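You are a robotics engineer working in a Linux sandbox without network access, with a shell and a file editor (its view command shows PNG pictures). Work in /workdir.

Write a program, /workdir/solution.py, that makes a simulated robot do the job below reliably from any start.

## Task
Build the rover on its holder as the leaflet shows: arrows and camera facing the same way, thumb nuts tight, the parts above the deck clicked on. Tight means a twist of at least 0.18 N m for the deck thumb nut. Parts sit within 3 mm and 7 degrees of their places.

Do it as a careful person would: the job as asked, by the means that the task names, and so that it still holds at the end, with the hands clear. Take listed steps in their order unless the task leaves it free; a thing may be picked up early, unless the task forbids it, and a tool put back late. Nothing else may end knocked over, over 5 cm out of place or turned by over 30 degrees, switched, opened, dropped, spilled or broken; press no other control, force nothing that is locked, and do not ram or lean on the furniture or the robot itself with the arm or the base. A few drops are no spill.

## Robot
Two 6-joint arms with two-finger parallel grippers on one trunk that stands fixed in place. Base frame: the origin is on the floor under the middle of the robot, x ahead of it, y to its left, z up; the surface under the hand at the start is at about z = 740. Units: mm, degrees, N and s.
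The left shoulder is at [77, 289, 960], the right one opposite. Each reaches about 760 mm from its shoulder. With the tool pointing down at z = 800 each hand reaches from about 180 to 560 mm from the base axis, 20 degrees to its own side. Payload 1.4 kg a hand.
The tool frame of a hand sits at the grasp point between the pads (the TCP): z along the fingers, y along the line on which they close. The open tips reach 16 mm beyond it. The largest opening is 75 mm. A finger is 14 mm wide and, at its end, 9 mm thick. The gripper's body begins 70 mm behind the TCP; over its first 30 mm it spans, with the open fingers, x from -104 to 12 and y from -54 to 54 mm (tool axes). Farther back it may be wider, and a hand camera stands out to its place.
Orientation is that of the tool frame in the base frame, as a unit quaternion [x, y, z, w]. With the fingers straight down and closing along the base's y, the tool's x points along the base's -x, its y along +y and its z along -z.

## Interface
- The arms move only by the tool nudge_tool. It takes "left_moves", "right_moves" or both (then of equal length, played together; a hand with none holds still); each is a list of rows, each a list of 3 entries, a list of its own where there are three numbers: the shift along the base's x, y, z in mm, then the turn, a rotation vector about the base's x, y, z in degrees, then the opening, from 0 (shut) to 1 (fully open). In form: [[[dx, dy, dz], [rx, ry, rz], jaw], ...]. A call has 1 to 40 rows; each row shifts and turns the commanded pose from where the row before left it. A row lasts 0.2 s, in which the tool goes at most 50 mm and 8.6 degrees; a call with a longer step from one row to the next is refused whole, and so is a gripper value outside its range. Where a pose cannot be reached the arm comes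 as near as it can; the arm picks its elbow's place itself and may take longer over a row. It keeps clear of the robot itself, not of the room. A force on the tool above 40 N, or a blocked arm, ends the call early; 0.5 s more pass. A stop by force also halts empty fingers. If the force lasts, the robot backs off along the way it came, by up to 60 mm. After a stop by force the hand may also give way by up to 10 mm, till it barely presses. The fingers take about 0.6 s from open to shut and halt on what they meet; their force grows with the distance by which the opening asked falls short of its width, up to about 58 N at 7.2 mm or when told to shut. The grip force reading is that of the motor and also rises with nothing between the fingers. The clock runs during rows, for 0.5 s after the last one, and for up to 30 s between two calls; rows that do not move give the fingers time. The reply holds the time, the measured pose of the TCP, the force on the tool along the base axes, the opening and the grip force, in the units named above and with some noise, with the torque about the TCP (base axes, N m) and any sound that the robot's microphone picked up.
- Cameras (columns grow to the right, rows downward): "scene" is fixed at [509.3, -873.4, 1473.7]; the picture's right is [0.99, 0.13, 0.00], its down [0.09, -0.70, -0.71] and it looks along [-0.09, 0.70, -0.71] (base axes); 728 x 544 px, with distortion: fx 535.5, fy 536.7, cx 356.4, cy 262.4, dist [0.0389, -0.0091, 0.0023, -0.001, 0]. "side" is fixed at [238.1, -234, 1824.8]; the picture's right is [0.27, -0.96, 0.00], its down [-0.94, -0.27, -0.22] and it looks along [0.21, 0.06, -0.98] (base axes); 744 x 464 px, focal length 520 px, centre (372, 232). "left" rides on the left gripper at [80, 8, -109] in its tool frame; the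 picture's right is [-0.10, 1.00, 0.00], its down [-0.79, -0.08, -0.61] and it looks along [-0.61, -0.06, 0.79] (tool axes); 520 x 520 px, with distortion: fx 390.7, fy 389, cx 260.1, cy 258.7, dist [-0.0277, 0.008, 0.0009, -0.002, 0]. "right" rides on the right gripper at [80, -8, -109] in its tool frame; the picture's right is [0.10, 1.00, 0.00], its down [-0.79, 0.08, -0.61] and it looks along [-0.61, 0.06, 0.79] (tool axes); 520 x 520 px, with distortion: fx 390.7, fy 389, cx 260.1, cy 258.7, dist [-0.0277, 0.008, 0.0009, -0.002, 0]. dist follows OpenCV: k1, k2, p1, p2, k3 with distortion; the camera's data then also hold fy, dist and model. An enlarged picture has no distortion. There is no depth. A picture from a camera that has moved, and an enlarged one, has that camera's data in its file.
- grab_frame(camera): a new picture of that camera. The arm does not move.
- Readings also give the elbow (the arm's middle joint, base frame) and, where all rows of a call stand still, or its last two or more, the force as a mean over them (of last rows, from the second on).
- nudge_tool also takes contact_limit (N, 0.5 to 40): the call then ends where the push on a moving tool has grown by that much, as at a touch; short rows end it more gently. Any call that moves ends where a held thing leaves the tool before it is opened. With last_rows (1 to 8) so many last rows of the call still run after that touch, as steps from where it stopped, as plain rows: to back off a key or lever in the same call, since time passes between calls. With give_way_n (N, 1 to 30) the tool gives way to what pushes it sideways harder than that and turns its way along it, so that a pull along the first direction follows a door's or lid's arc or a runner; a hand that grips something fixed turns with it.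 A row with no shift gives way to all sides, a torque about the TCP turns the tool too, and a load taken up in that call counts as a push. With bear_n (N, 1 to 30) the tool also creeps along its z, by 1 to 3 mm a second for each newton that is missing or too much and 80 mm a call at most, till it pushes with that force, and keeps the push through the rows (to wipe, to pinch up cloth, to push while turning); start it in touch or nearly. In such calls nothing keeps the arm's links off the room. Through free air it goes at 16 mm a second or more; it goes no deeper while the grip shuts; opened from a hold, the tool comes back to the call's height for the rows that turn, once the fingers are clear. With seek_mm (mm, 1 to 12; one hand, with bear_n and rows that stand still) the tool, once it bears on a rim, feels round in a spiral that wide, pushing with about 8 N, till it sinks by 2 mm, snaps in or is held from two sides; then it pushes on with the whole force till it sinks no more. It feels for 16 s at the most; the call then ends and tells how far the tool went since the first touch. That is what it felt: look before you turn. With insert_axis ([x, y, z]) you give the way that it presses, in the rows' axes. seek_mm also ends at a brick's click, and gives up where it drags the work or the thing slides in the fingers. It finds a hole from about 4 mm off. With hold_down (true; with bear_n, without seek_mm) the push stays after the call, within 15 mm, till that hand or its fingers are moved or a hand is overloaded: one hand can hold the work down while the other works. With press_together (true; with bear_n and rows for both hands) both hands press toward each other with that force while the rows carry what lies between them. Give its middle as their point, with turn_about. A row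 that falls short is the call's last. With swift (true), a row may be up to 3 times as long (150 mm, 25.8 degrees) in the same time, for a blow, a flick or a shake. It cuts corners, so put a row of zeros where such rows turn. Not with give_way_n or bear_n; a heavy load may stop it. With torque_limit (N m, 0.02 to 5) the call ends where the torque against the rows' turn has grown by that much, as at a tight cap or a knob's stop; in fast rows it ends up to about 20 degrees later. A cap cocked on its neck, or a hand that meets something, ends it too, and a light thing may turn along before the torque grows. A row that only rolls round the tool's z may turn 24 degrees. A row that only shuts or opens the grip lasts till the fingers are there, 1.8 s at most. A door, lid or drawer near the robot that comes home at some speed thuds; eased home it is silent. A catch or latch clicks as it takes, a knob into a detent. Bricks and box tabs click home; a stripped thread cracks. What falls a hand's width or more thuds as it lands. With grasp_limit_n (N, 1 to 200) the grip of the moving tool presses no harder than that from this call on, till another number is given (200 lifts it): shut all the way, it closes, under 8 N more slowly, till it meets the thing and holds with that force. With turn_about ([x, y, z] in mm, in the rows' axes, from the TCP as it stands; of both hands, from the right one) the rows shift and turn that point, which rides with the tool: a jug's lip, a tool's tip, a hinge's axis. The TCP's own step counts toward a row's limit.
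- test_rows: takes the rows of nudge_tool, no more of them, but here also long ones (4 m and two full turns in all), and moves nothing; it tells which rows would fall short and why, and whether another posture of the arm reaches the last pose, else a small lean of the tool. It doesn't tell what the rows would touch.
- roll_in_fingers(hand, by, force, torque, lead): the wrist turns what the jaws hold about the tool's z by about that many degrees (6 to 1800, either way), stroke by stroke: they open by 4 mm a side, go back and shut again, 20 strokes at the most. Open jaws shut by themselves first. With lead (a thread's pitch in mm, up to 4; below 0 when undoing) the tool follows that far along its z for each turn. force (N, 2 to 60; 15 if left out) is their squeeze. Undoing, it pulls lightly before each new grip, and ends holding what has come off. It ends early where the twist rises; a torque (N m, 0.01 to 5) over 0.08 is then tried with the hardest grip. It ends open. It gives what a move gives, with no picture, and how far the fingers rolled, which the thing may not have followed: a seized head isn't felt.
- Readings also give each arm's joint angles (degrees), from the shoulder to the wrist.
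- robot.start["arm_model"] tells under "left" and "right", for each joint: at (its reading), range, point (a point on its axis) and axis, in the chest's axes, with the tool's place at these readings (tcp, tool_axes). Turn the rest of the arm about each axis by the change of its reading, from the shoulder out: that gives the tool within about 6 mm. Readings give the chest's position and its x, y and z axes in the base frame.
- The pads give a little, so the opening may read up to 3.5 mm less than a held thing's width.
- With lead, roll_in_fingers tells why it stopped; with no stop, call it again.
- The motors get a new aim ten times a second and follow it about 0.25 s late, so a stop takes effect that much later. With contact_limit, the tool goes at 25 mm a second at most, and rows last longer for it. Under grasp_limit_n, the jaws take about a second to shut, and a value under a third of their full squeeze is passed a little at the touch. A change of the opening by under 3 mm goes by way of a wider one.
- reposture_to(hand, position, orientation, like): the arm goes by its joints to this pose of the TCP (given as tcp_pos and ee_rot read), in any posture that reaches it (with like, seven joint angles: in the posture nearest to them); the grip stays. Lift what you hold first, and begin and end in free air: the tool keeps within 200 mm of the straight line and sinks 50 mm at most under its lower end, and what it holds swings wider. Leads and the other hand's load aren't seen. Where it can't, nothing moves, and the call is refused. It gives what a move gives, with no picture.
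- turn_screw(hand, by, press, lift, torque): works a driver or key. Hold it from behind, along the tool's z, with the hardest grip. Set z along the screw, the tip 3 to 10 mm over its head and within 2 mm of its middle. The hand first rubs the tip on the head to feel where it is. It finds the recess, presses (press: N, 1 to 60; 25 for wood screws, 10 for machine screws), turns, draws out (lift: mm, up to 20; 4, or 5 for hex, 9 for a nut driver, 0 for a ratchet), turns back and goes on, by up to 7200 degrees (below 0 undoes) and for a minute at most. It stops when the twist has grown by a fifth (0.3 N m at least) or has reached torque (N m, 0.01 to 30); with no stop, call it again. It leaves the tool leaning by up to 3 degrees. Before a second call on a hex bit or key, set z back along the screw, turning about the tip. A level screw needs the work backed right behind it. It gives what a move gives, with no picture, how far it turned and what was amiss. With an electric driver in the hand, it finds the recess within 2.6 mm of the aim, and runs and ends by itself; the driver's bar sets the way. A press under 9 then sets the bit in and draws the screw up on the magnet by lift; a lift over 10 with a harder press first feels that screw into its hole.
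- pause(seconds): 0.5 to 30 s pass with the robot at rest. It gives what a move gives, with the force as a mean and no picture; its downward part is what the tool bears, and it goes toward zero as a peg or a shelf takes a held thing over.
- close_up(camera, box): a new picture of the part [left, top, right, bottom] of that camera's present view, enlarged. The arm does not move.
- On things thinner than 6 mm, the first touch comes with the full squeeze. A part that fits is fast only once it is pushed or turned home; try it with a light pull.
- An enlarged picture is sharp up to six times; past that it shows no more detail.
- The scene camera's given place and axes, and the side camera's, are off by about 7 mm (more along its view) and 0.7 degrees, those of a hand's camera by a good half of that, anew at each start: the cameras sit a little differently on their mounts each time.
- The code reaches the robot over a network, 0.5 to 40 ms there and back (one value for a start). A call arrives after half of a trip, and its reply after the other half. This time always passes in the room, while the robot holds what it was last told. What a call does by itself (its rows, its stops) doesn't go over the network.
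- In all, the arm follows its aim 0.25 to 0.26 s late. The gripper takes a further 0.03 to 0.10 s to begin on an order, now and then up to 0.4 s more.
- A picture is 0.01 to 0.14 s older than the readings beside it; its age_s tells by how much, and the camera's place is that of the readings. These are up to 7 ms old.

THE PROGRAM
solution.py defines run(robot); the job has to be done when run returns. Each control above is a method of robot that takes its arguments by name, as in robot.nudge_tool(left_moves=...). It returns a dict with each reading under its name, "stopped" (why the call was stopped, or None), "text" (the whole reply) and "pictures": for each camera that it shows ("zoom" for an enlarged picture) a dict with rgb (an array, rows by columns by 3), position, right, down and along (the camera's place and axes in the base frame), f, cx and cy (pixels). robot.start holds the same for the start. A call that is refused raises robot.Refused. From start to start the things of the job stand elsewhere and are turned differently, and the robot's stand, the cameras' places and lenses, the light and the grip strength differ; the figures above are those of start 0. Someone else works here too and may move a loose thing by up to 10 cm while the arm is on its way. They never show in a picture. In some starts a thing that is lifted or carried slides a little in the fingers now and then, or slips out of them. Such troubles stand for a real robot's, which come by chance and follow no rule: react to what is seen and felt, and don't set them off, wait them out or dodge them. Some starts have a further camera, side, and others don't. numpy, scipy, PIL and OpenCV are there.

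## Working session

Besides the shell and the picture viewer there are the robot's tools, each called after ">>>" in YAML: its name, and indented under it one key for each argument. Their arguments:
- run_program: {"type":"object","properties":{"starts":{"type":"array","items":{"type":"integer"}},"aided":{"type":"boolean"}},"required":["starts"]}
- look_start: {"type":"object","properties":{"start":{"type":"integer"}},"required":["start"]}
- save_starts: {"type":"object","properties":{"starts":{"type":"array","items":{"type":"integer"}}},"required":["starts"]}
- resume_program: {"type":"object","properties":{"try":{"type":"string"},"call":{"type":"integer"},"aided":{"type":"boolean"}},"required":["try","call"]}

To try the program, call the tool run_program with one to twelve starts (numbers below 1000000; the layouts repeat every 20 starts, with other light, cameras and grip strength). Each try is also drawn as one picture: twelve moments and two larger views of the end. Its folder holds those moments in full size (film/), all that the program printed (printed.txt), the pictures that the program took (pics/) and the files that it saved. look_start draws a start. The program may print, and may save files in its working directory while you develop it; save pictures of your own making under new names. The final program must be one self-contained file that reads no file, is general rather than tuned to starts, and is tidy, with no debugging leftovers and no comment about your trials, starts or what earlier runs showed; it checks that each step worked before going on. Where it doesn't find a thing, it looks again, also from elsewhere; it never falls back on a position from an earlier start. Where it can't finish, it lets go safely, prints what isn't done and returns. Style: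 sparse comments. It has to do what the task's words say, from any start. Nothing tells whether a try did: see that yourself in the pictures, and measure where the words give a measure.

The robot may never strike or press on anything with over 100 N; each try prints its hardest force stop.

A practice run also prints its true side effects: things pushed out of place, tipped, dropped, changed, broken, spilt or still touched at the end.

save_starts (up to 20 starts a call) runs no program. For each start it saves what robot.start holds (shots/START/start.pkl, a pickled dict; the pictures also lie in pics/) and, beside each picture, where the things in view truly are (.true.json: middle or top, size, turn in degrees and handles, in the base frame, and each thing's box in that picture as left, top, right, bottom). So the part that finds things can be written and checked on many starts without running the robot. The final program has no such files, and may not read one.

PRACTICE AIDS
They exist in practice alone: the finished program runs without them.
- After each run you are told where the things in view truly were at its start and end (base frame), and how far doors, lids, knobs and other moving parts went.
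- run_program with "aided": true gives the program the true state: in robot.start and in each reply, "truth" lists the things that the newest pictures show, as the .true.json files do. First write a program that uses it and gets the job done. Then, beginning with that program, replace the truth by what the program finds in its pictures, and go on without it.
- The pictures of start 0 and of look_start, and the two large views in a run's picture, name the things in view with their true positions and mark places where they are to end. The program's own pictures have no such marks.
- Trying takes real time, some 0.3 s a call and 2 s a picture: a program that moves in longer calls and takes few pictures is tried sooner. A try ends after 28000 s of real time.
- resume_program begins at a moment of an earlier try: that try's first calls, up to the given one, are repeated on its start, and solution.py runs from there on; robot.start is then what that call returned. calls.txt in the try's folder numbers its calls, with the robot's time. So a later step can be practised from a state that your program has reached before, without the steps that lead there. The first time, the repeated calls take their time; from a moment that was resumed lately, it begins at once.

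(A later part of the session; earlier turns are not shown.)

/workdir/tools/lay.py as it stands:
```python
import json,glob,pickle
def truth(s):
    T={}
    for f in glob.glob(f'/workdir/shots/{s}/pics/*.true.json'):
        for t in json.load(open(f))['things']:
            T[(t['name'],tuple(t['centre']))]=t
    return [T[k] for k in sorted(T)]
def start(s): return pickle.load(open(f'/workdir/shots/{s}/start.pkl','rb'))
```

```bash
cd /workdir && cat src/30_fit.py src/35_table.py
```

```text
# ---------------------------------------------------------------- fitting shapes to pictures

def ramp(x, low, high):
    return np.clip((x - low) / (high - low), 0, 1)


def hues(rgb):
    """Red against green, green against blue, and brightness, all as logarithms."""
    t = np.log(cv2.GaussianBlur(rgb.astype(np.float32), (0, 0), 0.8) + 8)
    return np.stack([t[..., 0] - t[..., 1], t[..., 1] - t[..., 2], t[..., 1]], -1)


def wood_hue(pictures):
    """The table's hues as one camera shows them."""
    h = np.vstack([hues(p['rgb'])[::4, ::4].reshape(-1, 3) for p in pictures])
    h = h[(h[:, 0] > 0.03) & (h[:, 0] < 0.3) & (h[:, 1] > 0.15) & (h[:, 1] < 0.5) & (h[:, 2] > 4.6)]
    return np.median(h, 0) if len(h) > 200 else np.array([0.13, 0.28, 5.2])


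class View:
    """An undistorted picture, the camera's pose, its wood hues, and the (shape, pose) pairs that hide things in it."""

    def __init__(self, picture, T, wood, blockers=()):
        self.rgb, self.T, self.wood, self.blockers = picture['rgb'], T, wood, list(blockers)
        self.f = np.array([picture['f'], picture.get('fy', picture['f'])], float)
        self.c = np.array([picture['cx'], picture['cy']]) - 0.5
        self.size = np.array(self.rgb.shape[1::-1])
        self.cache = {}

    def project(self, X):
        C = apply(inv(self.T), X)
        return C[..., :2] / np.maximum(C[..., 2:], 1.0) * self.f + self.c

    def rays(self, uv):
        d = (np.asarray(uv, float) - self.c) / self.f
        return np.concatenate([d, np.ones(d.shape[:-1] + (1,))], -1) @ self.T[:3, :3].T

    def at_height(self, uv, z):
        d = self.rays(uv)
        return self.T[:3, 3] + d * ((z - self.T[2, 3]) / np.minimum(d[..., 2:], -1e-3))

    def scale(self, X):
        return self.f[0] / max(apply(inv(self.T), X)[2], 1.0)

    def inside(self, uv, margin=0):
        return np.all((uv >= margin) & (uv <= self.size - 1 - margin), -1)

    def hidden(self, X, blockers=(), grow=1.0):
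        out = np.zeros(len(X), bool)
        for shape, T in self.blockers + list(blockers):
            back = inv(T)
            out |= shape.hides(apply(back, self.T[:3, 3]), apply(back, X), grow)
        return out

    def cover(self, items, grow=0):
        """The pixels that the (shape, pose) pairs take up."""
        mask = np.zeros(self.rgb.shape[:2], np.uint8)
        for shape, T in items:
            for solid in shape.solids:
                X = apply(T, solid.points)
                X = X[apply(inv(self.T), X)[:, 2] > 5]
                if len(X) > 2:
                    corners = self.project(X).clip(-9999, 9999).round().astype(np.int32)
                    cv2.fillConvexPoly(mask, cv2.convexHull(corners), 1)
        return cv2.dilate(mask, np.ones((2 * grow + 1,) * 2, np.uint8)) > 0

    def shares(self):
        """How far each pixel could be each of the colours, from 0 to 1."""
        if 'shares' not in self.cache:
            a, b, light = np.moveaxis(hues(self.rgb) - self.wood.astype(np.float32), -1, 0)
            woody = (np.abs(a) < 0.07) & (np.abs(b) < 0.06) & (light > -0.6)
            light = light - (np.percentile(light[woody], 65) - 0.04 if woody.mean() > 0.08 else 0)
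            green, blue, red = ramp(-a, 0.2, 0.32) * ramp(b, -0.25, -0.1), ramp(-b, 0.42, 0.55), ramp(a, 0.25, 0.45)
            yellow = ramp(b, 0.15, 0.25) * ramp(a, -0.25, -0.18) * (1 - red)
            plain = np.clip(1 - green - blue - red - yellow, 0, 1)
            dark, pale = ramp(-light, 0.6, 0.9), ramp(-b, 0.07, 0.15)
            wood = plain * (1 - pale) * (1 - dark)
            self.cache['shares'] = np.array([
                wood, plain * np.maximum(dark, pale * ramp(-light, 0.15, 0.45)),
                plain * pale * ramp(light, -1.2, -0.9) * ramp(-light, -0.2, 0.05), plain * pale * ramp(light, -0.9, -0.4),
                plain - wood, green, blue, red, yellow, wood * ramp(b + a, 0.1, 0.16), np.ones_like(a)], np.float32)
        return self.cache['shares']

    def tones(self, blur):
        """The picture in a space where steps of hue count more than steps of shade."""
        if blur not in self.cache:
            t = np.log(cv2.GaussianBlur(self.rgb.astype(np.float32), (0, 0), blur) + 40)
            self.cache[blur] = t @ np.array([[0.4, 1.1, -0.8], [0.4, -1.1, -0.8], [0.2, 0, 1.6]], np.float32)
        return self.cache[blur]

    def contrast(self, blur):
        """Edge strength from 0 to 1 in eight directions, widened by about blur pixels."""
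        if ('edges', blur) not in self.cache:
            fine = max(0.8, blur / 3)
            t = self.tones(fine)
            gx, gy = (cv2.Sobel(t, cv2.CV_32F, *d, scale=fine / 3) for d in ((1, 0), (0, 1)))
            xx, xy, yy = (cv2.transform(product, np.ones((1, 3))) for product in (gx * gx, gx * gy, gy * gy))
            maps = []
            for c, s in spin(2, np.arange(8) * 22.5)[:, :2, 0].tolist():
                along = xx * (c * c) + xy * (2 * c * s) + yy * (s * s)
                share = along / (xx + yy + 1e-6)
                m = along / (along + 0.02) * share * share * share
                m = cv2.dilate(m, cv2.getStructuringElement(cv2.MORPH_ELLIPSE, (int(blur) | 1,) * 2))
                maps.append(cv2.GaussianBlur(m, (0, 0), blur / 2))
            self.cache['edges', blur] = np.array(maps)
        return self.cache['edges', blur]


def look_up(image, uv):
    maps = uv.reshape(-1, 2).astype(np.float32)
    pad = -len(maps) % 256
    maps = np.vstack([maps, np.zeros((pad, 2), np.float32)]).reshape(-1, 256, 2)
    out = cv2.remap(image, maps, None, cv2.INTER_LINEAR, borderMode=cv2.BORDER_REPLICATE)
    return out.reshape((-1,) + image.shape[2:])[:uv.size // 2].reshape(uv.shape[:-1] + image.shape[2:])


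def pick_pixels(view, maps, which, uv):
    u, v = (np.clip(uv[..., i].round().astype(int), 0, view.size[i] - 1) for i in (0, 1))
    return maps[which, v, u]


def edge_points(view, shape, T, count=300, blockers=(), margin=3):
    """Points on the visible edges: place in the shape, pixel, outward normal in the picture, colour."""
    eye = apply(inv(T), view.T[:3, 3])
    E = shape.edges
    front = np.einsum('ij,ikj->ik', eye - E[:, 0], E[:, 2:]) > 0
    use = np.nonzero((front[:, 0] != front[:, 1]) | (front.all(1) & shape.sharp))[0]
    ends = view.project(apply(T, E[use, :2].reshape(-1, 3))).reshape(-1, 2, 2)
    lengths = norm(np.diff(ends.clip(-100, view.size + 100), axis=1)[:, 0]) + 1e-6
    total = np.cumsum(lengths)
    s = np.arange(0.5, total[-1], max(2.0, total[-1] / (2 * count))) if len(use) else np.zeros(0)
    k = np.searchsorted(total, s)
    X = E[use[k], 1] + (E[use[k], 0] - E[use[k], 1]) * ((total[k] - s) / lengths[k])[:, None]
    uv = view.project(apply(T, X))
    keep = np.nonzero(view.inside(uv, margin))[0]
    keep = keep[~view.hidden(apply(T, X[keep]), blockers)]
    keep = keep[~shape.hides(eye, X[keep])]
    k, X, uv = k[keep], X[keep], uv[keep]
    normal = unit((ends[k, 1] - ends[k, 0])[:, ::-1] * [1, -1])
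    outward = np.sum(normal * (uv - view.project(apply(T, shape.middles[use[k]]))), 1)
    return X, uv, normal * np.where(outward < 0, -1, 1)[:, None], shape.colours[use[k]]


def face_points(view, shape, T):
    """Points on the faces turned to the camera: place in the world, colour, and the area in mm2 that each shows."""
    spacing = shape.radius / 10
    X, normals, colours = shape.skin(spacing)
    eye = apply(inv(T), view.T[:3, 3])
    facing = np.sum(normals * unit(eye - X), 1)
    keep = np.nonzero((facing > 0.05) & (colours != COLOURS.index('any')))[0]
    keep = keep[~shape.hides(eye, X[keep])]
    return apply(T, X[keep]), colours[keep], facing[keep] * spacing ** 2


def find_edges(view, uv, normal, colours, reach):
    """The offset along each normal to the likeliest edge within reach, and how clear that edge is."""
    step = max(0.5, reach / 12)
    blur = 0.8 if step < 1.2 else 1.6
    s = np.arange(-int((reach + 2) / step), int((reach + 2) / step) + 1) * step
    line = uv[:, None] + s[:, None] * normal[:, None]
    side = normal[:, None, ::-1] * [1, -1]
    tones = view.tones(blur)
    g = norm(sum(look_up(tones, line + k * side + normal[:, None] * blur) -
                 look_up(tones, line + k * side - normal[:, None] * blur) for k in (-2, 0, 2)) / 3)
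    peak = np.zeros_like(g, bool)
    peak[:, 1:-1] = (g[:, 1:-1] >= g[:, :-2]) & (g[:, 1:-1] > g[:, 2:])
    within = pick_pixels(view, view.shares(), colours[:, None], line - 2 * normal[:, None])
    clear = g * g / (g * g + 0.012) * peak * view.inside(line, 1) * (0.3 + 0.7 * within)
    best = np.argmax(clear * np.sqrt(g) * np.exp(-(s / reach) ** 2), 1).clip(1, len(s) - 2)
    a, b, c = (g[np.arange(len(g)), best + k] for k in (-1, 0, 1))
    fine = np.clip((a - c) / np.minimum(2 * (a - 2 * b + c), -1e-6), -0.5, 0.5)
    return s[best] + fine * step, clear[np.arange(len(g)), best]


def pixel_slopes(view, T, X, normal):
    """How the points move along their normals as the pose twists (in its own axes)."""
    M = inv(view.T) @ T
    C = apply(M, X)
    n = normal * view.f
    d = (np.c_[n, -np.sum(n * C[:, :2], 1) / C[:, 2]] / C[:, 2:]) @ M[:3, :3]
    return np.c_[d, np.cross(X, d) * DEG]


def information(T, shift, turn, axes=np.eye(3), about=(0, 0, 0)):
    """Prior on a twist of T, from the spreads of its shift (of the point about) and its turn along the given axes."""
    R = axes.T @ T[:3, :3]
    A = np.block([[R, R @ np.cross(np.asarray(about, float), np.eye(3)) * DEG], [np.zeros((3, 3)), R]])
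    A = A / np.r_[np.broadcast_to(shift, 3), np.broadcast_to(turn, 3)][:, None]
    return A.T @ A


class Fit:
    """A fitted pose, the picture's information on it, and the shares of its edges found, colours matched, faces seen."""

    def __init__(self, view, shape, T, blockers=(), info=np.zeros((6, 6)), found=0.0):
        self.T, self.info, self.found = T, info, found
        X, colours, area = face_points(view, shape, T)
        uv = view.project(X)
        shown = area * (view.inside(uv) & ~view.hidden(X, blockers))
        self.area = shown.sum()
        self.seen = self.area / max(area.sum(), 1)
        self.match = shown @ pick_pixels(view, view.shares(), colours, uv) / max(self.area, 1)
        self.score = self.found * self.match


def refine(view, shape, T, prior, centre=None, blockers=(), reaches=(8, 5, 4, 3, 2.5), count=300):
    """Pull the shape's edges onto those in the view; prior is the information on a twist away from centre."""
    centre = T if centre is None else centre
    for reach in reaches:
        X, uv, normal, colours = edge_points(view, shape, T, count, blockers)
        if len(X) < 8:
            return Fit(view, shape, T, blockers)
        offset, clear = find_edges(view, uv, normal, colours, reach)
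        J = pixel_slopes(view, T, X, normal)
        away, step = pose_twist(inv(centre) @ T), np.zeros(6)
        for width in np.array([1, 0.6, 0.4, 0.3]) * reach + 0.3:
            w = clear * min(1, 40 / len(X)) / (1 + ((offset - J @ step) / width) ** 2) ** 2 / (0.4 + 0.08 * reach) ** 2
            info = J.T @ (J * w[:, None])
            step = np.linalg.solve(info + prior, J.T @ (w * offset) - prior @ away)
        T = T @ twist_pose(step)
    near = np.abs(offset - J @ step) < np.clip(0.4 * view.scale(T[:3, 3]), 1.0, 2.0)
    return Fit(view, shape, T, blockers, info, np.mean(np.minimum(2 * clear, 1) * near))


def slide(view, shape, poses, span, taken=(), level=True):
    """Shift each pose by up to span mm to where colours and edges suit best; gives the poses, the best first."""
    scale = view.scale(apply(poses[0], shape.centre))
    step = int(np.clip(max(span * scale / 16, shape.radius * scale / 50), 1, 8))
    blank = view.cover(view.blockers + list(taken))
    blank[[0, -1]] = blank[:, [0, -1]] = True
    shares = np.where(blank, np.float32(0.45), view.shares())
    edges = np.where(blank, np.float32(0.1), view.contrast(min(2 * step, 8)))
    g = np.arange(-int(span * scale / step), int(span * scale / step) + 1) * step

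    def gather(maps, which, uv):
        u, v = (np.clip(uv[:, i, None].round().astype(int) + g, 0, view.size[i] - 1) for i in (0, 1))
        return maps[which[:, None, None], v[:, :, None], u[:, None, :]]

    bare = View(dict(rgb=view.rgb, f=view.f[0], fy=view.f[1], cx=view.c[0] + 0.5, cy=view.c[1] + 0.5), view.T, view.wood)
    results = []
    for T in poses:
        X, colours, area = face_points(view, shape, T)
        _, uv, normal, _ = edge_points(bare, shape, T, 120, margin=-span * scale)
        if len(uv) < 8:
            continue
        which = np.round(np.arctan2(normal[:, 1], normal[:, 0]) * 8 / np.pi).astype(int) % 8
        score = gather(edges, which, uv).mean(0) + np.tensordot(area / area.sum(), gather(shares, colours, view.project(X)), 1)
        score *= 1 - 0.03 * (g[:, None] ** 2 + g ** 2) / (span * scale) ** 2
        j, i = np.unravel_index(np.argmax(score), score.shape)
        middle = apply(T, shape.centre)
        across = view.T[:3, :3] @ [g[i], g[j], 0] / view.scale(middle)
        moved = view.at_height(view.project(middle + across), middle[2]) - middle if level else across
        results.append((score[j, i], shifted(T, moved)))
    return [T for _, T in sorted(results, key=lambda r: -r[0])] or list(poses)


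# ---------------------------------------------------------------- what lies on the table

CELL = 3.0
GRID = np.stack(np.meshgrid(np.arange(120, 900, CELL), np.arange(-880, 620, CELL), indexing='ij'), -1)
SHOULDERS = np.array([[60, 300], [60, -300]])
IN_REACH = norm(GRID[:, :, None] - SHOULDERS).min(-1) < 800


def disc(radius):
    return cv2.getStructuringElement(cv2.MORPH_ELLIPSE, (2 * int(radius / CELL) + 1,) * 2)


def regions(mask, least):
    """The connected parts of a map that cover at least so many mm2, the largest first."""
    _, labels, stats, _ = cv2.connectedComponentsWithStats(mask.astype(np.uint8))
    return [labels == k for k in np.argsort(-stats[:, 4]) if k and stats[k, 4] * CELL ** 2 >= least]


def on_map(layer, xy):
    index = np.clip(np.round((np.asarray(xy)[..., :2] - GRID[0, 0]) / CELL), 0, np.array(layer.shape) - 1).astype(int)
    return layer[index[..., 0], index[..., 1]]


class Map:
    """The colours that the views show on a level plane, leaving out what the known (shape, pose) pairs cover."""

    def __init__(self, views, known=(), z=TABLE):
        X = np.concatenate([GRID, np.full(GRID.shape[:2] + (1,), z)], -1)
        self.count = np.zeros(GRID.shape[:2], np.float32)
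        total = np.zeros((len(COLOURS),) + GRID.shape[:2], np.float32)
        self.bare = np.zeros(GRID.shape[:2], bool)
        for view in views:
            uv = view.project(X)
            use = view.inside(uv, 2) & (norm(X - view.T[:3, 3]) < 2.2 * (view.T[2, 3] - z))
            u, v = uv[use].round().astype(int).T
            shown = ~(view.cover(view.blockers, 8) | view.cover(known, int(4 * view.f[0] / (view.T[2, 3] - z))))[v, u]
            use[use] = shown
            shares = view.shares()[:, v[shown], u[shown]]
            total[:, use] += shares
            self.count[use] += 1
            self.bare[use] |= shares[0] > 0.6
        self.share = dict(zip(COLOURS, total / np.maximum(self.count, 1)))
        wood = cv2.morphologyEx(self.bare.astype(np.uint8), cv2.MORPH_OPEN, disc(12))
        self.table = np.zeros_like(wood)
        if wood.any():
            cv2.fillConvexPoly(self.table, cv2.convexHull(cv2.findNonZero(wood)), 1)
        self.table = self.table > 0
        self.covered = (self.count > 0) & ~self.bare & (cv2.erode(self.table.astype(np.uint8), disc(6)) > 0)

    def plates(self, colour):
        """The likeliest middles of a plate of this colour, the best first."""
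        share = np.where(self.count > 0, 2 * self.share[colour] * self.table - 1, 0).astype(np.float32)
        inner, outer = (cv2.filter2D(share, -1, disc(r).astype(np.float32)) for r in (95, 135))
        score = (inner - 0.8 * (outer - inner).clip(0)) / disc(95).sum() * IN_REACH
        places = []
        while score.max() > 0.05 and len(places) < 3:
            places.append(GRID[np.unravel_index(np.argmax(score), score.shape)])
            score[norm(GRID - places[-1]) < 120] = 0
        return places

    def fixtures(self):
        """The large things that aren't parts, such as the leaflet."""
        whole = cv2.morphologyEx(self.covered.astype(np.uint8), cv2.MORPH_CLOSE, disc(6))
        core = cv2.morphologyEx(whole, cv2.MORPH_OPEN, disc(42))
        return (cv2.morphologyEx(whole, cv2.MORPH_OPEN, disc(9)) & cv2.dilate(core, disc(30))) > 0

    def spots(self, skip):
        """The middles of the small unexplained patches, each with its area and the colours seen there."""
        odd = (self.count > 0) & (self.share['wood'] + self.share['blue'] < 0.55) & self.table & IN_REACH
        odd = odd.astype(np.uint8) & (cv2.dilate(skip.astype(np.uint8), disc(9)) == 0)
        odd = cv2.morphologyEx(cv2.morphologyEx(odd, cv2.MORPH_CLOSE, disc(3)), cv2.MORPH_OPEN, disc(3))
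        return [(GRID[patch].mean(0), patch.sum() * CELL ** 2, {c: self.share[c][patch].mean() for c in COLOURS})
                for patch in regions(odd, 110)]


def best_views(views, point, radius, taken=()):
    """The views that show the surroundings of a point, the clearest first."""
    X = point + np.vstack([ring(radius, 0, n=8), ring(radius / 2, radius / 2, n=4)])
    marks = [np.mean(v.inside(v.project(X), 3) & ~v.hidden(X, taken, 3)) for v in views]
    worth = [m ** 4 / norm(v.T[:3, 3] - point) for m, v in zip(marks, views)]
    return [views[k] for k in np.argsort(worth)[::-1] if marks[k] > 0.4]


def lying(kind, T):
    """What is known of a thing's pose from its lying on the table."""
    loose = kind is DRIVE or T[2, 2] < 0.99
    return information(T, (8, 8, 6 if loose else 2.5), (10, 10, 12) if loose else (1, 1, 12), about=kind.shape.centre)


def search(view, kind, place, span, taken=(), fallen=False):
    """The best Fit of a thing of this kind that lies within span mm of a place on the table."""
    fits = []
    for k, down in enumerate(kind.downs if fallen else kind.downs[:1]):
        period = kind.period if abs(down[2]) == 1 else 360
        step = 6 if kind.shape.radius > 80 else 15
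        poses = [kind.resting(down, *place[:2], yaw) for yaw in np.arange(0, period or 1, step)]
        if kind is DRIVE and k == 0:
            poses += [shifted(kind.resting(-UP, *place[:2], yaw), 4 * UP) for yaw in np.arange(0, 360, step)]
            poses += [shifted(kind.resting(unit([0, -0.55, -0.83]), *place[:2], yaw), 2 * UP) for yaw in np.arange(0, 360, step)]
        elif kind is CHASSIS:
            poses = [shifted(T, (CHASSIS_TOP - T[2, 3]) * UP) for T in poses]
        fits += [settle(view, kind, T, taken) for T in slide(view, kind.shape, poses, span, taken)[:2 if fallen else 3]]
    best = max(fits, key=lambda fit: fit.score)
    if kind.alike:
        fits += [settle(view, kind, best.T @ flat(0, 0, 0, yaw), taken) for yaw in range(kind.alike, 360, kind.alike)]
    return max(fits, key=lambda fit: fit.score)


def settle(view, kind, T, taken=()):
    first = np.clip(0.12 * kind.shape.radius * view.scale(T[:3, 3]), 5, 16)
    return refine(view, kind.shape, T, lying(kind, T), blockers=taken, reaches=np.geomspace(first, 2.5, 6))


def gain(fit):
    return fit.area * (2 * fit.match - 1) * fit.found


def convincing(fit):
    return fit.found > 0.5 and fit.match > 0.72 and fit.seen > 0.45
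```

```bash
cd /workdir && cat src/40_arm.py dev/collect.py
```

```text
# ---------------------------------------------------------------- the arms

LOWER = np.array([-148, -88, 16, -88, 2, -118.0])
UPPER = np.array([173, 118, 175, 88, 178, 118.0])
STIFFNESS = np.array([80, 80, 80, 10, 10, 10]) * DEG
FRICTION = np.array([0.35, 1.3, 0.9, 0.55, 0.7, 0.6])
LAG = np.array([0.06, 0.06, 0.06, 0.2, 0.2, 0.2])
ROW = 0.2
SPAN = 75.0
TIP = np.array([44.0, 0.0, 166.25])


def chain(side, q):
    """A point on each joint's axis, the axes, and the tool's pose, for joint angles q."""
    q = np.moveaxis(np.asarray(q, float), -1, 0)
    turn = spin(2, side * q[0])
    base = np.broadcast_to([60.0, -300.0 * side, 960.0], turn.shape[:-1])
    shoulder = base + 20 * turn[..., 0]
    elbow = shoulder + 264 * (turn @ spin(1, q[1]))[..., 2]
    wrist = elbow + turn @ spin(1, q[1] + q[2]) @ np.array([-60.0, 0.0, 245.0])
    pitch = turn @ spin(1, q[1] + q[2] + q[3])
    hand = wrist + 74 * pitch[..., 2]
    R = pitch @ spin(0, side * (q[4] - 90)) @ spin(2, side * q[5])
    axes = [side * turn[..., 2]] + [turn[..., 1]] * 3 + [side * pitch[..., 0], side * R[..., 2]]
    return np.stack([base, shoulder, elbow, wrist, hand, hand], -2), np.stack(axes, -2), pose(hand + R @ TIP, R)


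def solve(side, T):
    """Joint angles for the tool's pose; the elbow is left straight where it is out of reach."""
    R = T[..., :3, :3]
    x, y, z = np.moveaxis(T[..., :3, 3] - R @ TIP - [60.0, -300.0 * side, 960.0], -1, 0)
    turn = np.arctan2(y, x) / DEG
    M = spin(2, -turn) @ R
    pitch = wrap(np.arctan2(M[..., 0, 2], M[..., 2, 2]) / DEG - 140) + 140
    M = spin(1, -pitch) @ M
    swing = np.arctan2(-M[..., 1, 2], M[..., 2, 2]) / DEG
    roll = np.arctan2(-M[..., 0, 1], M[..., 0, 0]) / DEG
    r, z = np.hypot(x, y) - 20 - 74 * np.sin(pitch * DEG), z - 74 * np.cos(pitch * DEG)
    upper, fore = 264.0, np.hypot(60, 245)
    bend = np.arccos(np.clip((r * r + z * z - upper ** 2 - fore ** 2) / (2 * upper * fore), -1, 1))
    lift = (np.arctan2(r, z) - np.arctan2(fore * np.sin(bend), upper + fore * np.cos(bend))) / DEG
    elbow = (bend + np.arctan2(60, 245)) / DEG
    return np.stack([side * turn, lift, elbow, pitch - lift - elbow, 90 + side * swing, side * roll], -1)


def leeway(q):
    """Degrees left to the nearest joint's end."""
    return np.minimum(q - LOWER - [0, 0, 4, 0, 0, 0], UPPER - q).min(-1)


def joint_torques(side, q, force, point):
    """Torques in N m that make up a force at a point of the hand."""
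    points, axes, _ = chain(side, q)
    return np.sum(axes * np.cross(np.asarray(point)[..., None, :] - points, force), -1) / 1000


def own_weight(side, q):
    points, axes, T = chain(side, q)
    middles = [(points[..., 1, :] + points[..., 2, :]) / 2, (points[..., 2, :] + points[..., 3, :]) / 2,
               points[..., 3, :], points[..., 4, :], points[..., 4, :] + 70 * T[..., :3, 2]]
    return sum(np.sum(axes * np.cross(middle[..., None, :] - points, -UP), -1) * (np.arange(6) <= k + 1) * mass / 102
               for k, (middle, mass) in enumerate(zip(middles, (1.4, 1.0, 0.45, 0.35, 0.9))))


def camera_pose(picture):
    U, _, V = np.linalg.svd(np.c_[picture['right'], picture['down'], picture['along']])
    return pose(picture['position'], U @ V)


class Errors:
    """How an arm differs from its readings: its stand, its joints' zeros, their flex and slack, its fingers' place."""
    SPREAD = np.r_[[8] * 3, [1] * 3, 0.01, [1.5] * 2, [3] * 3, 0.001, [0.1] * 2, [0.7] * 2, 0.1, [0.06] * 6, [2] * 3, [0.3] * 3]
    USUAL = np.r_[[0] * 12, 0, 0.1, 0.1, 0.7, 0.3, 0, [-0.1] * 6, [0] * 6]

    def __init__(self, values=USUAL):
        self.values = values
        self.zero, self.flex, self.slack = values[6:24].reshape(3, 6)
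        self.stand, self.tip = twist_pose(values[:6]), twist_pose(values[24:])


class Arm:
    """One arm, driven by its joints, with each aim set ahead by what friction and damping hold back."""

    def __init__(self, robot, name):
        self.robot, self.name, self.side = robot, name, 1 if name == 'right' else -1
        self.home = pose([60, -300 * self.side, 960])
        self.errors, self.sag, self.jaw = Errors(), np.zeros(6), SPAN
        self.read(robot.start)
        self.aim = self.q.copy()
        self.mount = inv(chain(self.side, self.q)[2]) @ camera_pose(robot.start['pictures'][name])
        self.camera = self.mount

    def read(self, reply):
        p = reply[self.name + '_tcp_pos']
        turned = solve(self.side, pose(p, Rotation.from_quat(reply[self.name + '_ee_rot']).as_matrix()))
        q = (turned + np.delete(reply[self.name + '_joint angles'], 2)) / 2
        self.q = solve(self.side, pose(p, chain(self.side, q)[2][:3, :3]))
        self.gap, self.reply = reply[self.name + '_finger_gap'], reply

    def strain(self):
        return np.clip((self.aim - self.q - self.sag) / FRICTION, -1, 1)

    def offsets(self, q, strain, errors):
        return errors.zero + errors.flex * own_weight(self.side, q) + errors.slack * strain

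    def tool_at(self, q, strain=0.0, errors=None):
        errors = errors or self.errors
        T = chain(self.side, q + self.offsets(q, strain, errors))[2]
        return self.home @ errors.stand @ inv(self.home) @ T @ errors.tip

    def joints_for(self, T, strain=0.0):
        true = solve(self.side, self.home @ inv(self.errors.stand) @ inv(self.home) @ T @ inv(self.errors.tip))
        return true - self.offsets(true - self.offsets(true, strain, self.errors), strain, self.errors)

    @property
    def tool(self):
        return self.tool_at(self.q, self.strain())

    def send(self, aims, **options):
        """Play joint aims, one for each row, split where a row would be too long."""
        path = [self.aim]
        for aim in np.clip(aims, LOWER + 0.2, UPPER - 0.2):
            step = pose_twist(inv(chain(self.side, path[-1])[2]) @ chain(self.side, aim)[2])
            path += list(np.linspace(path[-1], aim, 2 + int(max(norm(step[:3]) / 47, norm(step[3:]) / 8.2)))[1:])
        T = chain(self.side, path)[2]
        shifts = np.diff(T[:, :3, 3], axis=0)
        turns = Rotation.from_matrix(T[1:, :3, :3] @ T[:-1, :3, :3].transpose(0, 2, 1)).as_rotvec() / DEG
        rows = [[s, t, self.jaw / SPAN] for s, t in zip(shifts.tolist(), turns.tolist())]
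        for first in range(0, len(rows), 40):
            self.read(self.robot.nudge_tool(**{self.name + '_moves': rows[first:first + 40]}, **options))
            self.aim = path[min(first + 40, len(rows))]
            if self.reply['stopped']:
                self.aim = self.q.copy()
                return False
        return True

    def follow(self, path, extra=0.0, hold=2, still=0.1):
        """Run through joint angles, one for each row; extra is added to the aims, to push."""
        path = np.vstack([self.q, path])
        steps = np.diff(path, axis=0)
        ways = np.sign(steps) * (np.abs(path - self.q).max(0) > still)
        for k in range(1, len(ways)):
            ways[k] = np.where(np.abs(steps[k]) < 0.01, ways[k - 1], ways[k])
        aims = path[1:] + self.sag + FRICTION * ways + extra
        aims[:-1] += (steps[1:] + steps[:-1]) / 2 * LAG / ROW
        done = self.send(np.vstack([aims] + [aims[-1]] * hold))
        if done and hold and not np.any(extra):
            slid = ways[-1] * (self.q - path[max(0, len(path) - 5)]) > 0.5
            self.sag += slid * 0.25 * np.clip(path[-1] - self.q, -0.6, 0.6)
        return done

    def paced(self, route, speed):
        """One set of joint angles for each row along a route, easing in and out; speed is in mm a second."""
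        route = np.vstack([np.linspace(a, b, 9)[:-1] for a, b in zip([self.q, *route], route)] + [route[-1]])
        T = chain(self.side, route)[2]
        steps = pose_twist(inv(T[:-1]) @ T[1:])
        seconds = np.r_[0, np.cumsum(np.maximum(norm(steps[:, :3]) / speed, norm(steps[:, 3:]) / min(38, speed / 3)))]
        rate = np.ones(int(seconds[-1] / ROW) + 2)
        rate[0], rate[-1] = 0.6, 0.4
        at = np.cumsum(rate) / rate.sum() * seconds[-1]
        return np.stack([np.interp(at, seconds, joint) for joint in route.T], 1)

    def go(self, route, speed=180.0, hold=2):
        return self.follow(self.paced(np.atleast_2d(route), speed), hold=hold)

    def set_jaw(self, width, rows=1):
        self.jaw = float(np.clip(width, 0, SPAN))
        return self.send([self.aim] * rows)

    def snap(self, point=None, radius=None):
        """A picture, enlarged round a point if one is given, and the readings that go with it."""
        box, full = [0, 0, 520, 520], self.robot.start['pictures'][self.name]
        if point is not None:
            x, y, z = apply(inv(self.tool @ self.camera), point)
            half = np.clip(full['f'] * radius / max(z, 1), 44, 260)
            middle = np.clip(np.array([x, y]) * full['f'] / max(z, 1) + [full['cx'], full['cy']], half, 520 - half)
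            box = np.r_[middle - half, middle + half].round().astype(int).tolist()
        picture = self.robot.close_up(camera=self.name, box=box)['pictures']['zoom']
        self.q = solve(self.side, camera_pose(picture) @ inv(self.mount))
        return picture

    def vantages(self, point, distance, slants=(10, 25, 40), rolls=(-40, 0, 40), rise=10):
        """Joint angles from which the camera sees a point just beyond the fingertips."""
        way, slant, roll = (g.ravel() for g in np.meshgrid(np.arange(0, 360, 20.0), slants, rolls))
        sight = spin(2, way) @ spin(1, -slant) @ np.array([[0, 1, 0], [1, 0, 0], [0, 0, -1.0]]) @ spin(2, roll)
        q = self.joints_for(pose(point - distance * sight[..., 2], sight @ spin(0, -rise)) @ inv(self.camera))
        return q[leeway(q) > 3]

    def calibrate(self, sightings):
        """Fit the errors to sightings: (q, strain, a thing's pose from the camera, its true pose)."""
        q, strain, seen, true = (np.array(column) for column in zip(*sightings))

        def misfit(values):
            off = pose_twist(inv(true) @ self.tool_at(q, strain, Errors(values)) @ self.camera @ seen)
            return np.r_[(off / [0.5, 0.5, 0.6, 0.25, 0.25, 0.15]).ravel(), (values - Errors.USUAL) / Errors.SPREAD]

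        result = least_squares(misfit, self.errors.values, x_scale=Errors.SPREAD, loss='soft_l1', f_scale=2.0, max_nfev=12)
        self.errors = Errors(result.x)
        return result.fun[:6 * len(q)].reshape(-1, 6)
import sys,pickle,os; sys.path[:0]=['/workdir','/workdir/tools']
from dv import *
from lay import truth
exec(open('/workdir/dev/models.py').read())
def spread(Q,n,q0):
    W=np.array([1,1,1,1.5,1.5,.7]); out=[Q[np.argmin(norm((Q-q0)*W))]]
    while len(out)<n: out.append(Q[np.argmax(np.min([norm((Q-o)*W) for o in out],0))])
    R=[out.pop(0)]
    while out: R.append(out.pop(int(np.argmin([norm((o-R[-1])*W) for o in out]))))
    return R
def stance(side,turn,r,z,tilt):
    return solve(side,pose([60,-300*side,0])@flat(0,0,0,side*turn)@pose((r,0,z),spin(1,180-tilt)))
def run(robot):
    s=int(os.getcwd().split('start')[-1]); tr=truth(s%20); pics=[]
    arms={h:Arm(robot,h) for h in('left','right')}
    park=np.array([-30,5,100,75,90,-30.])
    for h,a in arms.items(): a.go(park)
    def shot(a,tag,*k,**kw):
        p=a.snap(*k); pics.append(dict(p,arm=a.name,tag=tag,q=a.q.copy(),aim=a.aim.copy(),sag=a.sag.copy(),gap=a.gap,mount=a.mount,**kw)); return pics[-1]
    def safe(a,Q,z):
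        T=a.tool_at(Q); low=apply(T,[[0,46,16],[0,-46,16],[80,0,-95],[-104,54,-60],[-104,-54,-60]])
        return Q[(low[...,2].min(1)>z)&(low[...,0].max(1)<560+low[...,2].min(1)-850)]
    ch={3:(400,-230,-90),4:(438,14,-135),8:(450,-230,-90),14:(400,-180,-90),15:(400,-180,-90),18:(400,-180,-90)}.get(s%20,(450,-130,-90))
    T0=flat(ch[0],ch[1],768,ch[2])@flat(0,4,0); sh=chassis(CH)
    for h,a in arms.items():
        c=T0[:3,3]; S=[]
        v=View(shot(a,'fing'),np.eye(4)); hd=hand(a.gap); T1=coarse(v,hd,inv(a.mount),20)
        f=refine([v],hd,T1,information(T1,4,.25,about=a.mount[:3,3]),inv(a.mount)); a.camera=inv(f.T); out=[round(f.found,2)]
        Q=safe(a,np.vstack([a.vantages(c,d,(10,25,38),rise=5) for d in(260,320)]),880)
        for q in spread(Q,6,a.q):
            a.go(q,hold=4); p=shot(a,'chassis',c,135); v=View(p,a.tool@a.camera,[(hd,a.tool)])
            T=coarse(v,sh,T0,90,(-6,-3,0,3,6)); f=refine([v],sh,T,information(T,10,3),reaches=(14,10,8,6,4,3,2.5)); out.append(round(f.found,2))
            if f.found>.65: S.append((a.q.copy(),a.strain(),inv(v.T)@f.T,T0)); r=a.calibrate(S)
        print(h,np.array(out)); done=set()
        lo=-40 if h=='right' else -10
        for turn,r,z,tilt in[(t,270,1015,0) for t in np.linspace(lo+5,45,3)]+[(t,440,1000,18) for t in np.linspace(50,lo,4 if h=='right' else 3)]:
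            a.go(stance(a.side,turn,r,z,tilt),hold=3); p=shot(a,'survey',errors=a.errors.values,camera=a.camera); v=View(p,a.tool@a.camera,[(hd,a.tool)]); p['T']=v.T; p['tool']=a.tool
            for i,t in enumerate(tr):
                c=np.array([t['centre']]); 
                if i in done or 'rover' in t['name'] or not v.inside(v.project(c),35)[0] or v.hidden(c,grow=6)[0] or (c[0,1]>-100)!=(h=='left'): continue
                done.add(i); p=shot(a,'zoom',c[0],max(t['size'])*.5+25,truth=t); p['T']=a.tool@a.camera; p['tool']=a.tool
        a.go(stance(a.side,-30,300,1000,0)); a.go(park)
    pickle.dump(pics,open('log.pkl','wb'))
```

```bash
cd /workdir && cat tools/dv.py tools/lay.py dev/ident.py py tools/build.sh tools/mont.py; ls runs shots v | head -100
```

```text
import sys,pickle; sys.path.insert(0,'/workdir'); sys.path.insert(0,'/workdir/tools')
from lib import *
from mont import mont
from scipy.spatial import cKDTree
np.set_printoptions(suppress=True,precision=2,linewidth=170)
def camT(c): 
    U,_,V=np.linalg.svd(np.c_[c['right'],c['down'],c['along']]); return pose(c['position'],U@V)
def overlay(view,items,scale=1,crop=True,count=900,pad=20):
    im=cv2.resize(view.rgb,None,fx=scale,fy=scale,interpolation=cv2.INTER_CUBIC); allp=[]
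    for k,(sh,T) in enumerate(items):
        X,uv,n,c=edge_points(view,sh,T,count); allp.append(uv)
        for u,v in ((uv+.5)*scale-.5).round().astype(int): im[v,u]=[(255,0,255),(0,255,0),(255,0,0),(0,255,255)][k%4]
    p=np.vstack(allp)
    if crop and len(p):
        a=((p.min(0)-pad).clip(0)*scale).astype(int); b=((p.max(0)+pad)*scale).astype(int); im=im[a[1]:b[1],a[0]:b[0]]
    return im
def fitsize(im,n):
    s=n/max(im.shape[:2]); return cv2.resize(im,None,fx=s,fy=s,interpolation=cv2.INTER_AREA if s<1 else cv2.INTER_CUBIC)
def ov(view,items,n=600):
    uv=np.vstack([edge_points(view,sh,T,100)[1] for sh,T in items])
    if not len(uv): return fitsize(view.rgb,n)
    s=min(6,n/(np.ptp(uv,axis=0).max()+40)); return overlay(view,items,s,count=500)[:n,:n]
def coarse(view,sh,T,span,yaws=(0,)):
    best=(-1,)
    for y in yaws:
        T1=T@flat(0,0,0,y); sc,d=slide(view,sh,T1,span)
        if sc>best[0]: best=(sc,T1,d)
    _,T1,d=best; c=apply(T1,sh.centre)
    return shifted(T1,view.T[:3,:3]@np.r_[d,0]/view.scale(c))
def bundle(make,par,free,views,Ts,priors,iters=4,reach=4,sig=2.0):
    par=dict(par); Ts=list(Ts); C=list(Ts); p0=dict(par)
    for it in range(iters):
        sh=make(par); shs=[make({**par,k:par[k]+0.1}) for k in free]
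        n=len(free); H=np.zeros((n+6*len(views),)*2); g=np.zeros(len(H)); res=[]
        for i,v in enumerate(views):
            Ts[i]=refine([v],sh,Ts[i],priors[i],C[i],reaches=(reach,3)).T
            X,uv,nr,col=edge_points(v,sh,Ts[i],1200); off,cl=find_edges(v,uv,nr,col,reach)
            J=np.zeros((len(X),len(H))); J[:,n+6*i:n+6*i+6]=pixel_slopes(v,Ts[i],X,nr)
            for j,s2 in enumerate(shs):
                _,u2,n2,_=edge_points(v,s2,Ts[i],1500); d,k=cKDTree(np.c_[u2,n2*6]).query(np.c_[uv,nr*6])
                J[:,j]=np.where(d<2.5,np.sum((u2[k]-uv)*unit(nr+n2[k]),1),0)/0.1
            w=cl/(1+(off/(reach*.4))**2)**2*.3; H+=J.T@(J*w[:,None]); g+=J.T@(w*off)
            H[n+6*i:n+6*i+6,n+6*i:n+6*i+6]+=priors[i]; g[n+6*i:n+6*i+6]-=priors[i]@pose_twist(inv(C[i])@Ts[i])
            res.append(np.median(np.abs(off)))
        H[:n,:n]+=np.eye(n)/sig**2; g[:n]-=np.array([par[k]-p0[k] for k in free])/sig**2
        x=np.linalg.solve(H,g)
        for j,k in enumerate(free): par[k]+=x[j]
        Ts=[T@twist_pose(x[n+6*i:n+6*i+6]) for i,T in enumerate(Ts)]
    sd=np.sqrt(np.diag(np.linalg.inv(H)))
    print(' '.join(f'{k}={par[k]:.2f}({sd[j]:.2f})' for j,k in enumerate(free)),'res',np.array(res))
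    return par,Ts
def hexagon(a,b,r,z):
    P=[]
    for k in range(6):
        t0,t1=(90+60*k)*DEG,(150+60*k)*DEG; d=[a,b] if k%2==0 else [b,a]
        c=np.linalg.solve([[np.cos(t0),np.sin(t0)],[np.cos(t1),np.sin(t1)]],np.array(d)-r)
        P+=[[c[0]+r*np.cos(t),c[1]+r*np.sin(t),z] for t in np.linspace(t0,t1,4)]
    return np.array(P)
def pocket(hx,hy,cy,w,h,ch,turn):
    out=[]
    for k in range(4):
        a,b=(hx,hy) if k%2==0 else (hy,hx)
        pts=[[x,y,z] for x in(-a-w,a+w) for y,z in((b,0),(b+w,0),(b+w,h),(b+ch,h),(b,h-ch*1.5))]
        out.append(Solid(pts,'blue').moved(flat(0,0,0,turn)@flat(0,cy,0,90*k)))
    return out
def chassis(p):
    L=[Solid(np.vstack([hexagon(p['a'],198-p['a'],p['r'],z) for z in(0,-p['t'])]),'blue')]
    for k in range(3):
        at=spin(2,270+120*k)[:2,0]*p['R']
        L.append(lathe([(p['sr'],0),(p['sr'],p['sh']-p['tl']),(p['tr'],p['sh'])],'steel',at,n=16))
        L+=pocket(p['dx'],p['dy'],p['dc'],p['w'],p['h'],p['ch'],120*k)
    L+=pocket(p['bx'],p['by'],p['bc'],p['w'],p['bh'],p['ch'],0)
    L.append(Mark([[-p['aw'],p['a0'],.1],[p['aw'],p['a0'],.1],[0,p['a1'],.1]],'yellow'))
    L+=[Mark(ring(p['pr'],0,(s*p['px'],p['py'])),'dark') for s in(-1,1)]
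    return Shape(L)
CH=dict(a=95,r=6,t=4,R=88,sr=3,sh=55,tl=3,tr=2,dx=23.5,dy=18,dc=72.5,w=3,h=8,ch=1.2,bx=34,by=17,bc=-4,bh=8,aw=11,a0=-48,a1=-68,pr=3.4,px=52,py=30)
def deck(p):
    L=[Solid(np.vstack([hexagon(p['a'],198-p['a'],p['r'],z) for z in(0,-p['t'])]),'white')]
    for k in range(3): L.append(Mark(ring(p['hr'],0,spin(2,270+120*k)[:2,0]*p['R']),'dark'))
    L.append(Mark([[-p['aw'],p['a0'],.1],[p['aw'],p['a0'],.1],[0,p['a1'],.1]],'yellow'))
    for at,w,h,c in(((0,p['my']),p['mw'],p['mh'],p['mc']),((p['bx'],p['by']),p['bw'],p['bh'],p['bc'])):
        L.append(Solid(np.vstack([square(w,w,0,at),square(w,w,h-2*c,at),square(w-c,w-c,h,at)]),'white'))
    for i in(-1,1):
        for j in(-1,1):
            at=(i*p['px'],p['py']+j*p['pd'])
            L+=[lathe([(p['sr'],0),(p['sr'],p['sh'])],'brass',at,n=16),lathe([(p['pr'],p['sh']),(p['pr'],p['ph']-1.5),(p['pr']-.7,p['ph'])],'brass',at,n=12)]
    return Shape(L)
DK=dict(a=95,r=6,t=4,R=88,hr=3.75,aw=11,a0=-40,a1=-60,my=0,mw=7,mh=23,mc=1,bx=50,by=-20,bw=4.5,bh=10,bc=1,px=22,py=53,pd=14,sr=4,sh=4,pr=1.6,ph=11)
CH.update(a=95,r=6.2,R=87,sr=3,sh=55,tl=3.1,tr=2.2,dx=23.2,dy=18.3,dc=72.2,w=2.65,h=7.6,ch=1.4,bx=34,by=17,bc=-3.9,bh=8,aw=11,a0=-48,a1=-68,pr=3.5,px=52.5,py=30)
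DK.update(a=95,r=6.2,R=87,hr=3.5,my=-2,mw=8,mh=23,mc=1.3,bx=50,by=-22,bw=4.5,bh=10,bc=1.2,px=22,py=52,pd=14,sr=3.5,sh=4,pr=1.6,ph=11)
class MV(View):
    mask=None
    def hidden(self,X,blockers=(),grow=1.0):
        out=View.hidden(self,X,blockers,grow)
        if self.mask is not None:
            uv=self.project(X).round().astype(int).clip(0,519); out|=self.mask[uv[:,1],uv[:,0]]
        return out
def darkmask(rgb):
    m=(cv2.GaussianBlur(rgb,(0,0),1.5).max(2)<125)&(np.ptp(rgb.astype(int),axis=2)<35); m=cv2.morphologyEx(m.astype('u1'),cv2.MORPH_OPEN,np.ones((5,5))); n,l=cv2.connectedComponents(m)
    ids=np.unique(np.r_[l[-1],l[260:,0],l[260:,-1]]); return cv2.dilate(np.isin(l,ids[ids>0]).astype('u1'),np.ones((11,11)))>0
def fingers(p,gap):
    L=[]
    for s in(-1,1):
        lv=[[[x,s*(gap/2+y),z] for x,y in((p['xf'],0),(p['xf'],p[f't{i}']),(p[f'x{i}'],0),(p[f'x{i}'],p[f'u{i}']))] for i,z in enumerate((16,p['z1'],p['z2'],p['z3']))]
        L+=[Solid(lv[i]+lv[i+1],'black','outline') for i in range(3)]
    return Shape(L)
FG=dict(xf=4,x0=-6,x1=-31,x2=-55,x3=-80,t0=1.5,t1=6.5,t2=15.7,t3=23,u0=1.5,u1=4,u2=8,u3=12,z1=-10,z2=-31,z3=-52)
def undist(c):
    K=np.array([[c['f'],0,c['cx']-.5],[0,c.get('fy',c['f']),c['cy']-.5],[0,0,1]])
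    return dict(c,rgb=cv2.undistort(c['rgb'],K,c['dist'])) if 'dist' in c else c
def toolT(r,h): return pose(r[h+'_tcp_pos'],Rotation.from_quat(r[h+'_ee_rot']).as_matrix())
def fakearm(p):
    a=Arm.__new__(Arm); a.name=p['arm']; a.side=1 if a.name=='right' else -1; a.home=pose([60,-300*a.side,960]); a.errors=Errors(); a.mount=a.camera=p['mount']; return a
def strain_of(p): return np.clip((p['aim']-p['q']-p['sag'])/FRICTION,-1,1)
def camof(a,p): return a.tool_at(p['q'],strain_of(p))@a.camera
KIND={'wheel drive':DRIVE,'battery pack':BATTERY,'deck spacer':SPACER,'rover deck':DECK,'deck thumb nut':NUT,'driver board':BOARD,'camera mast':MAST,'mast camera':CAMERA,'stop button':BUTTON,'rover chassis':CHASSIS}
def true_pose(t):
    k=KIND[t['name']]; c=np.array(t['centre'])
    if k is DRIVE: R=spin(2,t['yaw']-90)@spin(0,t['tilt'])
    else: R=spin(2,t['yaw'])
    T=pose(c-R@k.shape.centre,R)
    if k is not DRIVE: T[2,3]={DECK:744,CHASSIS:768}.get(k,740)
    return T
def survey_views(run):
    L=pickle.load(open(f'runs/{run}/log.pkl','rb')); P=[p for p in L if p['tag']=='survey']
    wood={h:wood_hue([p for p in P if p['arm']==h]) for h in('left','right')}
    return [View(p,p['T'],wood[p['arm']],[(hand_shape(75),p['tool'])]) for p in P],L,wood
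import json,glob,pickle
def truth(s):
    T={}
    for f in glob.glob(f'/workdir/shots/{s}/pics/*.true.json'):
        for t in json.load(open(f))['things']:
            T[(t['name'],tuple(t['centre']))]=t
    return [T[k] for k in sorted(T)]
def start(s): return pickle.load(open(f'/workdir/shots/{s}/start.pkl','rb'))
from dv import *
from lay import truth
import time
ims=[]
for s in (0,1,2,3,4,5,7,8,9):
    V,L,wood=survey_views(f'015_start{s}'); t0=time.time(); m=Map(V); tr=truth(s); found=[]
    for kind in (CHASSIS,DECK):
        xy=Map(V,[],768 if kind is CHASSIS else 744).plates(kind.colour)[0]
        v=best_views(V,np.r_[xy,760],90)[0]; f=search(v,kind,xy,25); found.append((kind,f))
    skip=Map(V,[(k.shape,f.T) for k,f in found]).fixtures(); rej=[]
    for rnd in range(2):
        known=[(k.shape,f.T) for k,f in found]
        for xy,area,col in Map(V,known,752).spots(skip):
            known=[(k.shape,f.T) for k,f in found]
            if any(sh.gap(apply(inv(T),[[*xy,752]]))[0]<3 for sh,T in known[2:]): continue
            near=[(sh,T) for sh,T in known if norm(T[:2,3]-xy)<sh.radius+110]
            vs=best_views(V,np.r_[xy,755],30,near)
            if not vs: continue
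            fits=[(k,search(vs[0],k,xy,12+np.sqrt(area)/2,near)) for k in KIT if max(col[k.colour],col['red']*(k is BUTTON))>.12 and area>k.shape.radius**2*.15]
            if not fits: continue
            k,f=max(fits,key=lambda kf:gain(kf[1]))
            if convincing(f): found.append((k,f))
            elif rnd: rej.append((k.name[:5],xy.round().tolist(),round(f.found,2),round(f.match,2)))
    out=[]; left=[t for t in tr if t['name'] in KIND]
    for k,f in found:
        c=apply(f.T,k.shape.centre); t=[t for t in left if KIND[t['name']] is k and norm(c-t['centre'])<15]
        if t:
            left.remove(t[0]); e=pose_twist(inv(true_pose(t[0]))@f.T); a=abs(wrap(e[5],k.period)) if k.period else 0
            if a>4 or norm(e[3:5])>5 and k.period or f.score<.6: out.append(f'{k.name} err {e.round().tolist()} {f.found:.2f} {f.match:.2f}')
        else: out.append(f'FALSE {k.name} {c.round()} {f.found:.2f} {f.match:.2f}')
    print(s,round(time.time()-t0),out,'MISSED',[(t['name'],t['centre']) for t in left],'rej',[(a,b,float(c),float(d)) for a,b,c,d in rej if c*d>.25])
#!/bin/bash
cd /workdir; tools/build.sh; OMP_NUM_THREADS=1 OPENBLAS_NUM_THREADS=1 PYTHONPATH=$PYTHONPATH:/workdir/tools:/workdir exec python3 "$@"
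#!/bin/bash
cd /workdir; cat src/*.py > lib.py
import sys
from PIL import Image, ImageDraw
def mont(files,out,cols,scale=1.0,labels=None):
    ims=[Image.open(f).convert('RGB') if isinstance(f,str) else Image.fromarray(f) for f in files]
    ims=[i.resize((int(i.width*scale),int(i.height*scale)),Image.LANCZOS) for i in ims]
    w=max(i.width for i in ims);h=max(i.height for i in ims)
    rows=(len(ims)+cols-1)//cols
    M=Image.new('RGB',(w*cols,h*rows))
    d=ImageDraw.Draw(M)
    for k,i in enumerate(ims):
        M.paste(i,(k%cols*w,k//cols*h))
        t=labels[k] if labels else (files[k][-28:] if isinstance(files[k],str) else str(k))
        d.text((k%cols*w+3,k//cols*h+3),t,fill=(255,0,255))
    M.save(out)
if __name__=='__main__':
    mont(sys.argv[4:],sys.argv[1],int(sys.argv[2]),float(sys.argv[3]))
runs:
002_start0
003_start0
005_start1
006_start1
006_start14
007_start1
008_start1
009_start1
010_start1
011_start1
012_start1
013_start1
014_start1
014_start14
014_start3
014_start8
015_start0
015_start1
015_start2
015_start3
015_start4
015_start5
015_start6
015_start7
015_start8
015_start9

shots:
0
1
10
11
12
13
14
15
16
17
18
19
2
20
23
3
30
4
5
50
6
7
8
9

v:
a.png
b.png
c.png
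```

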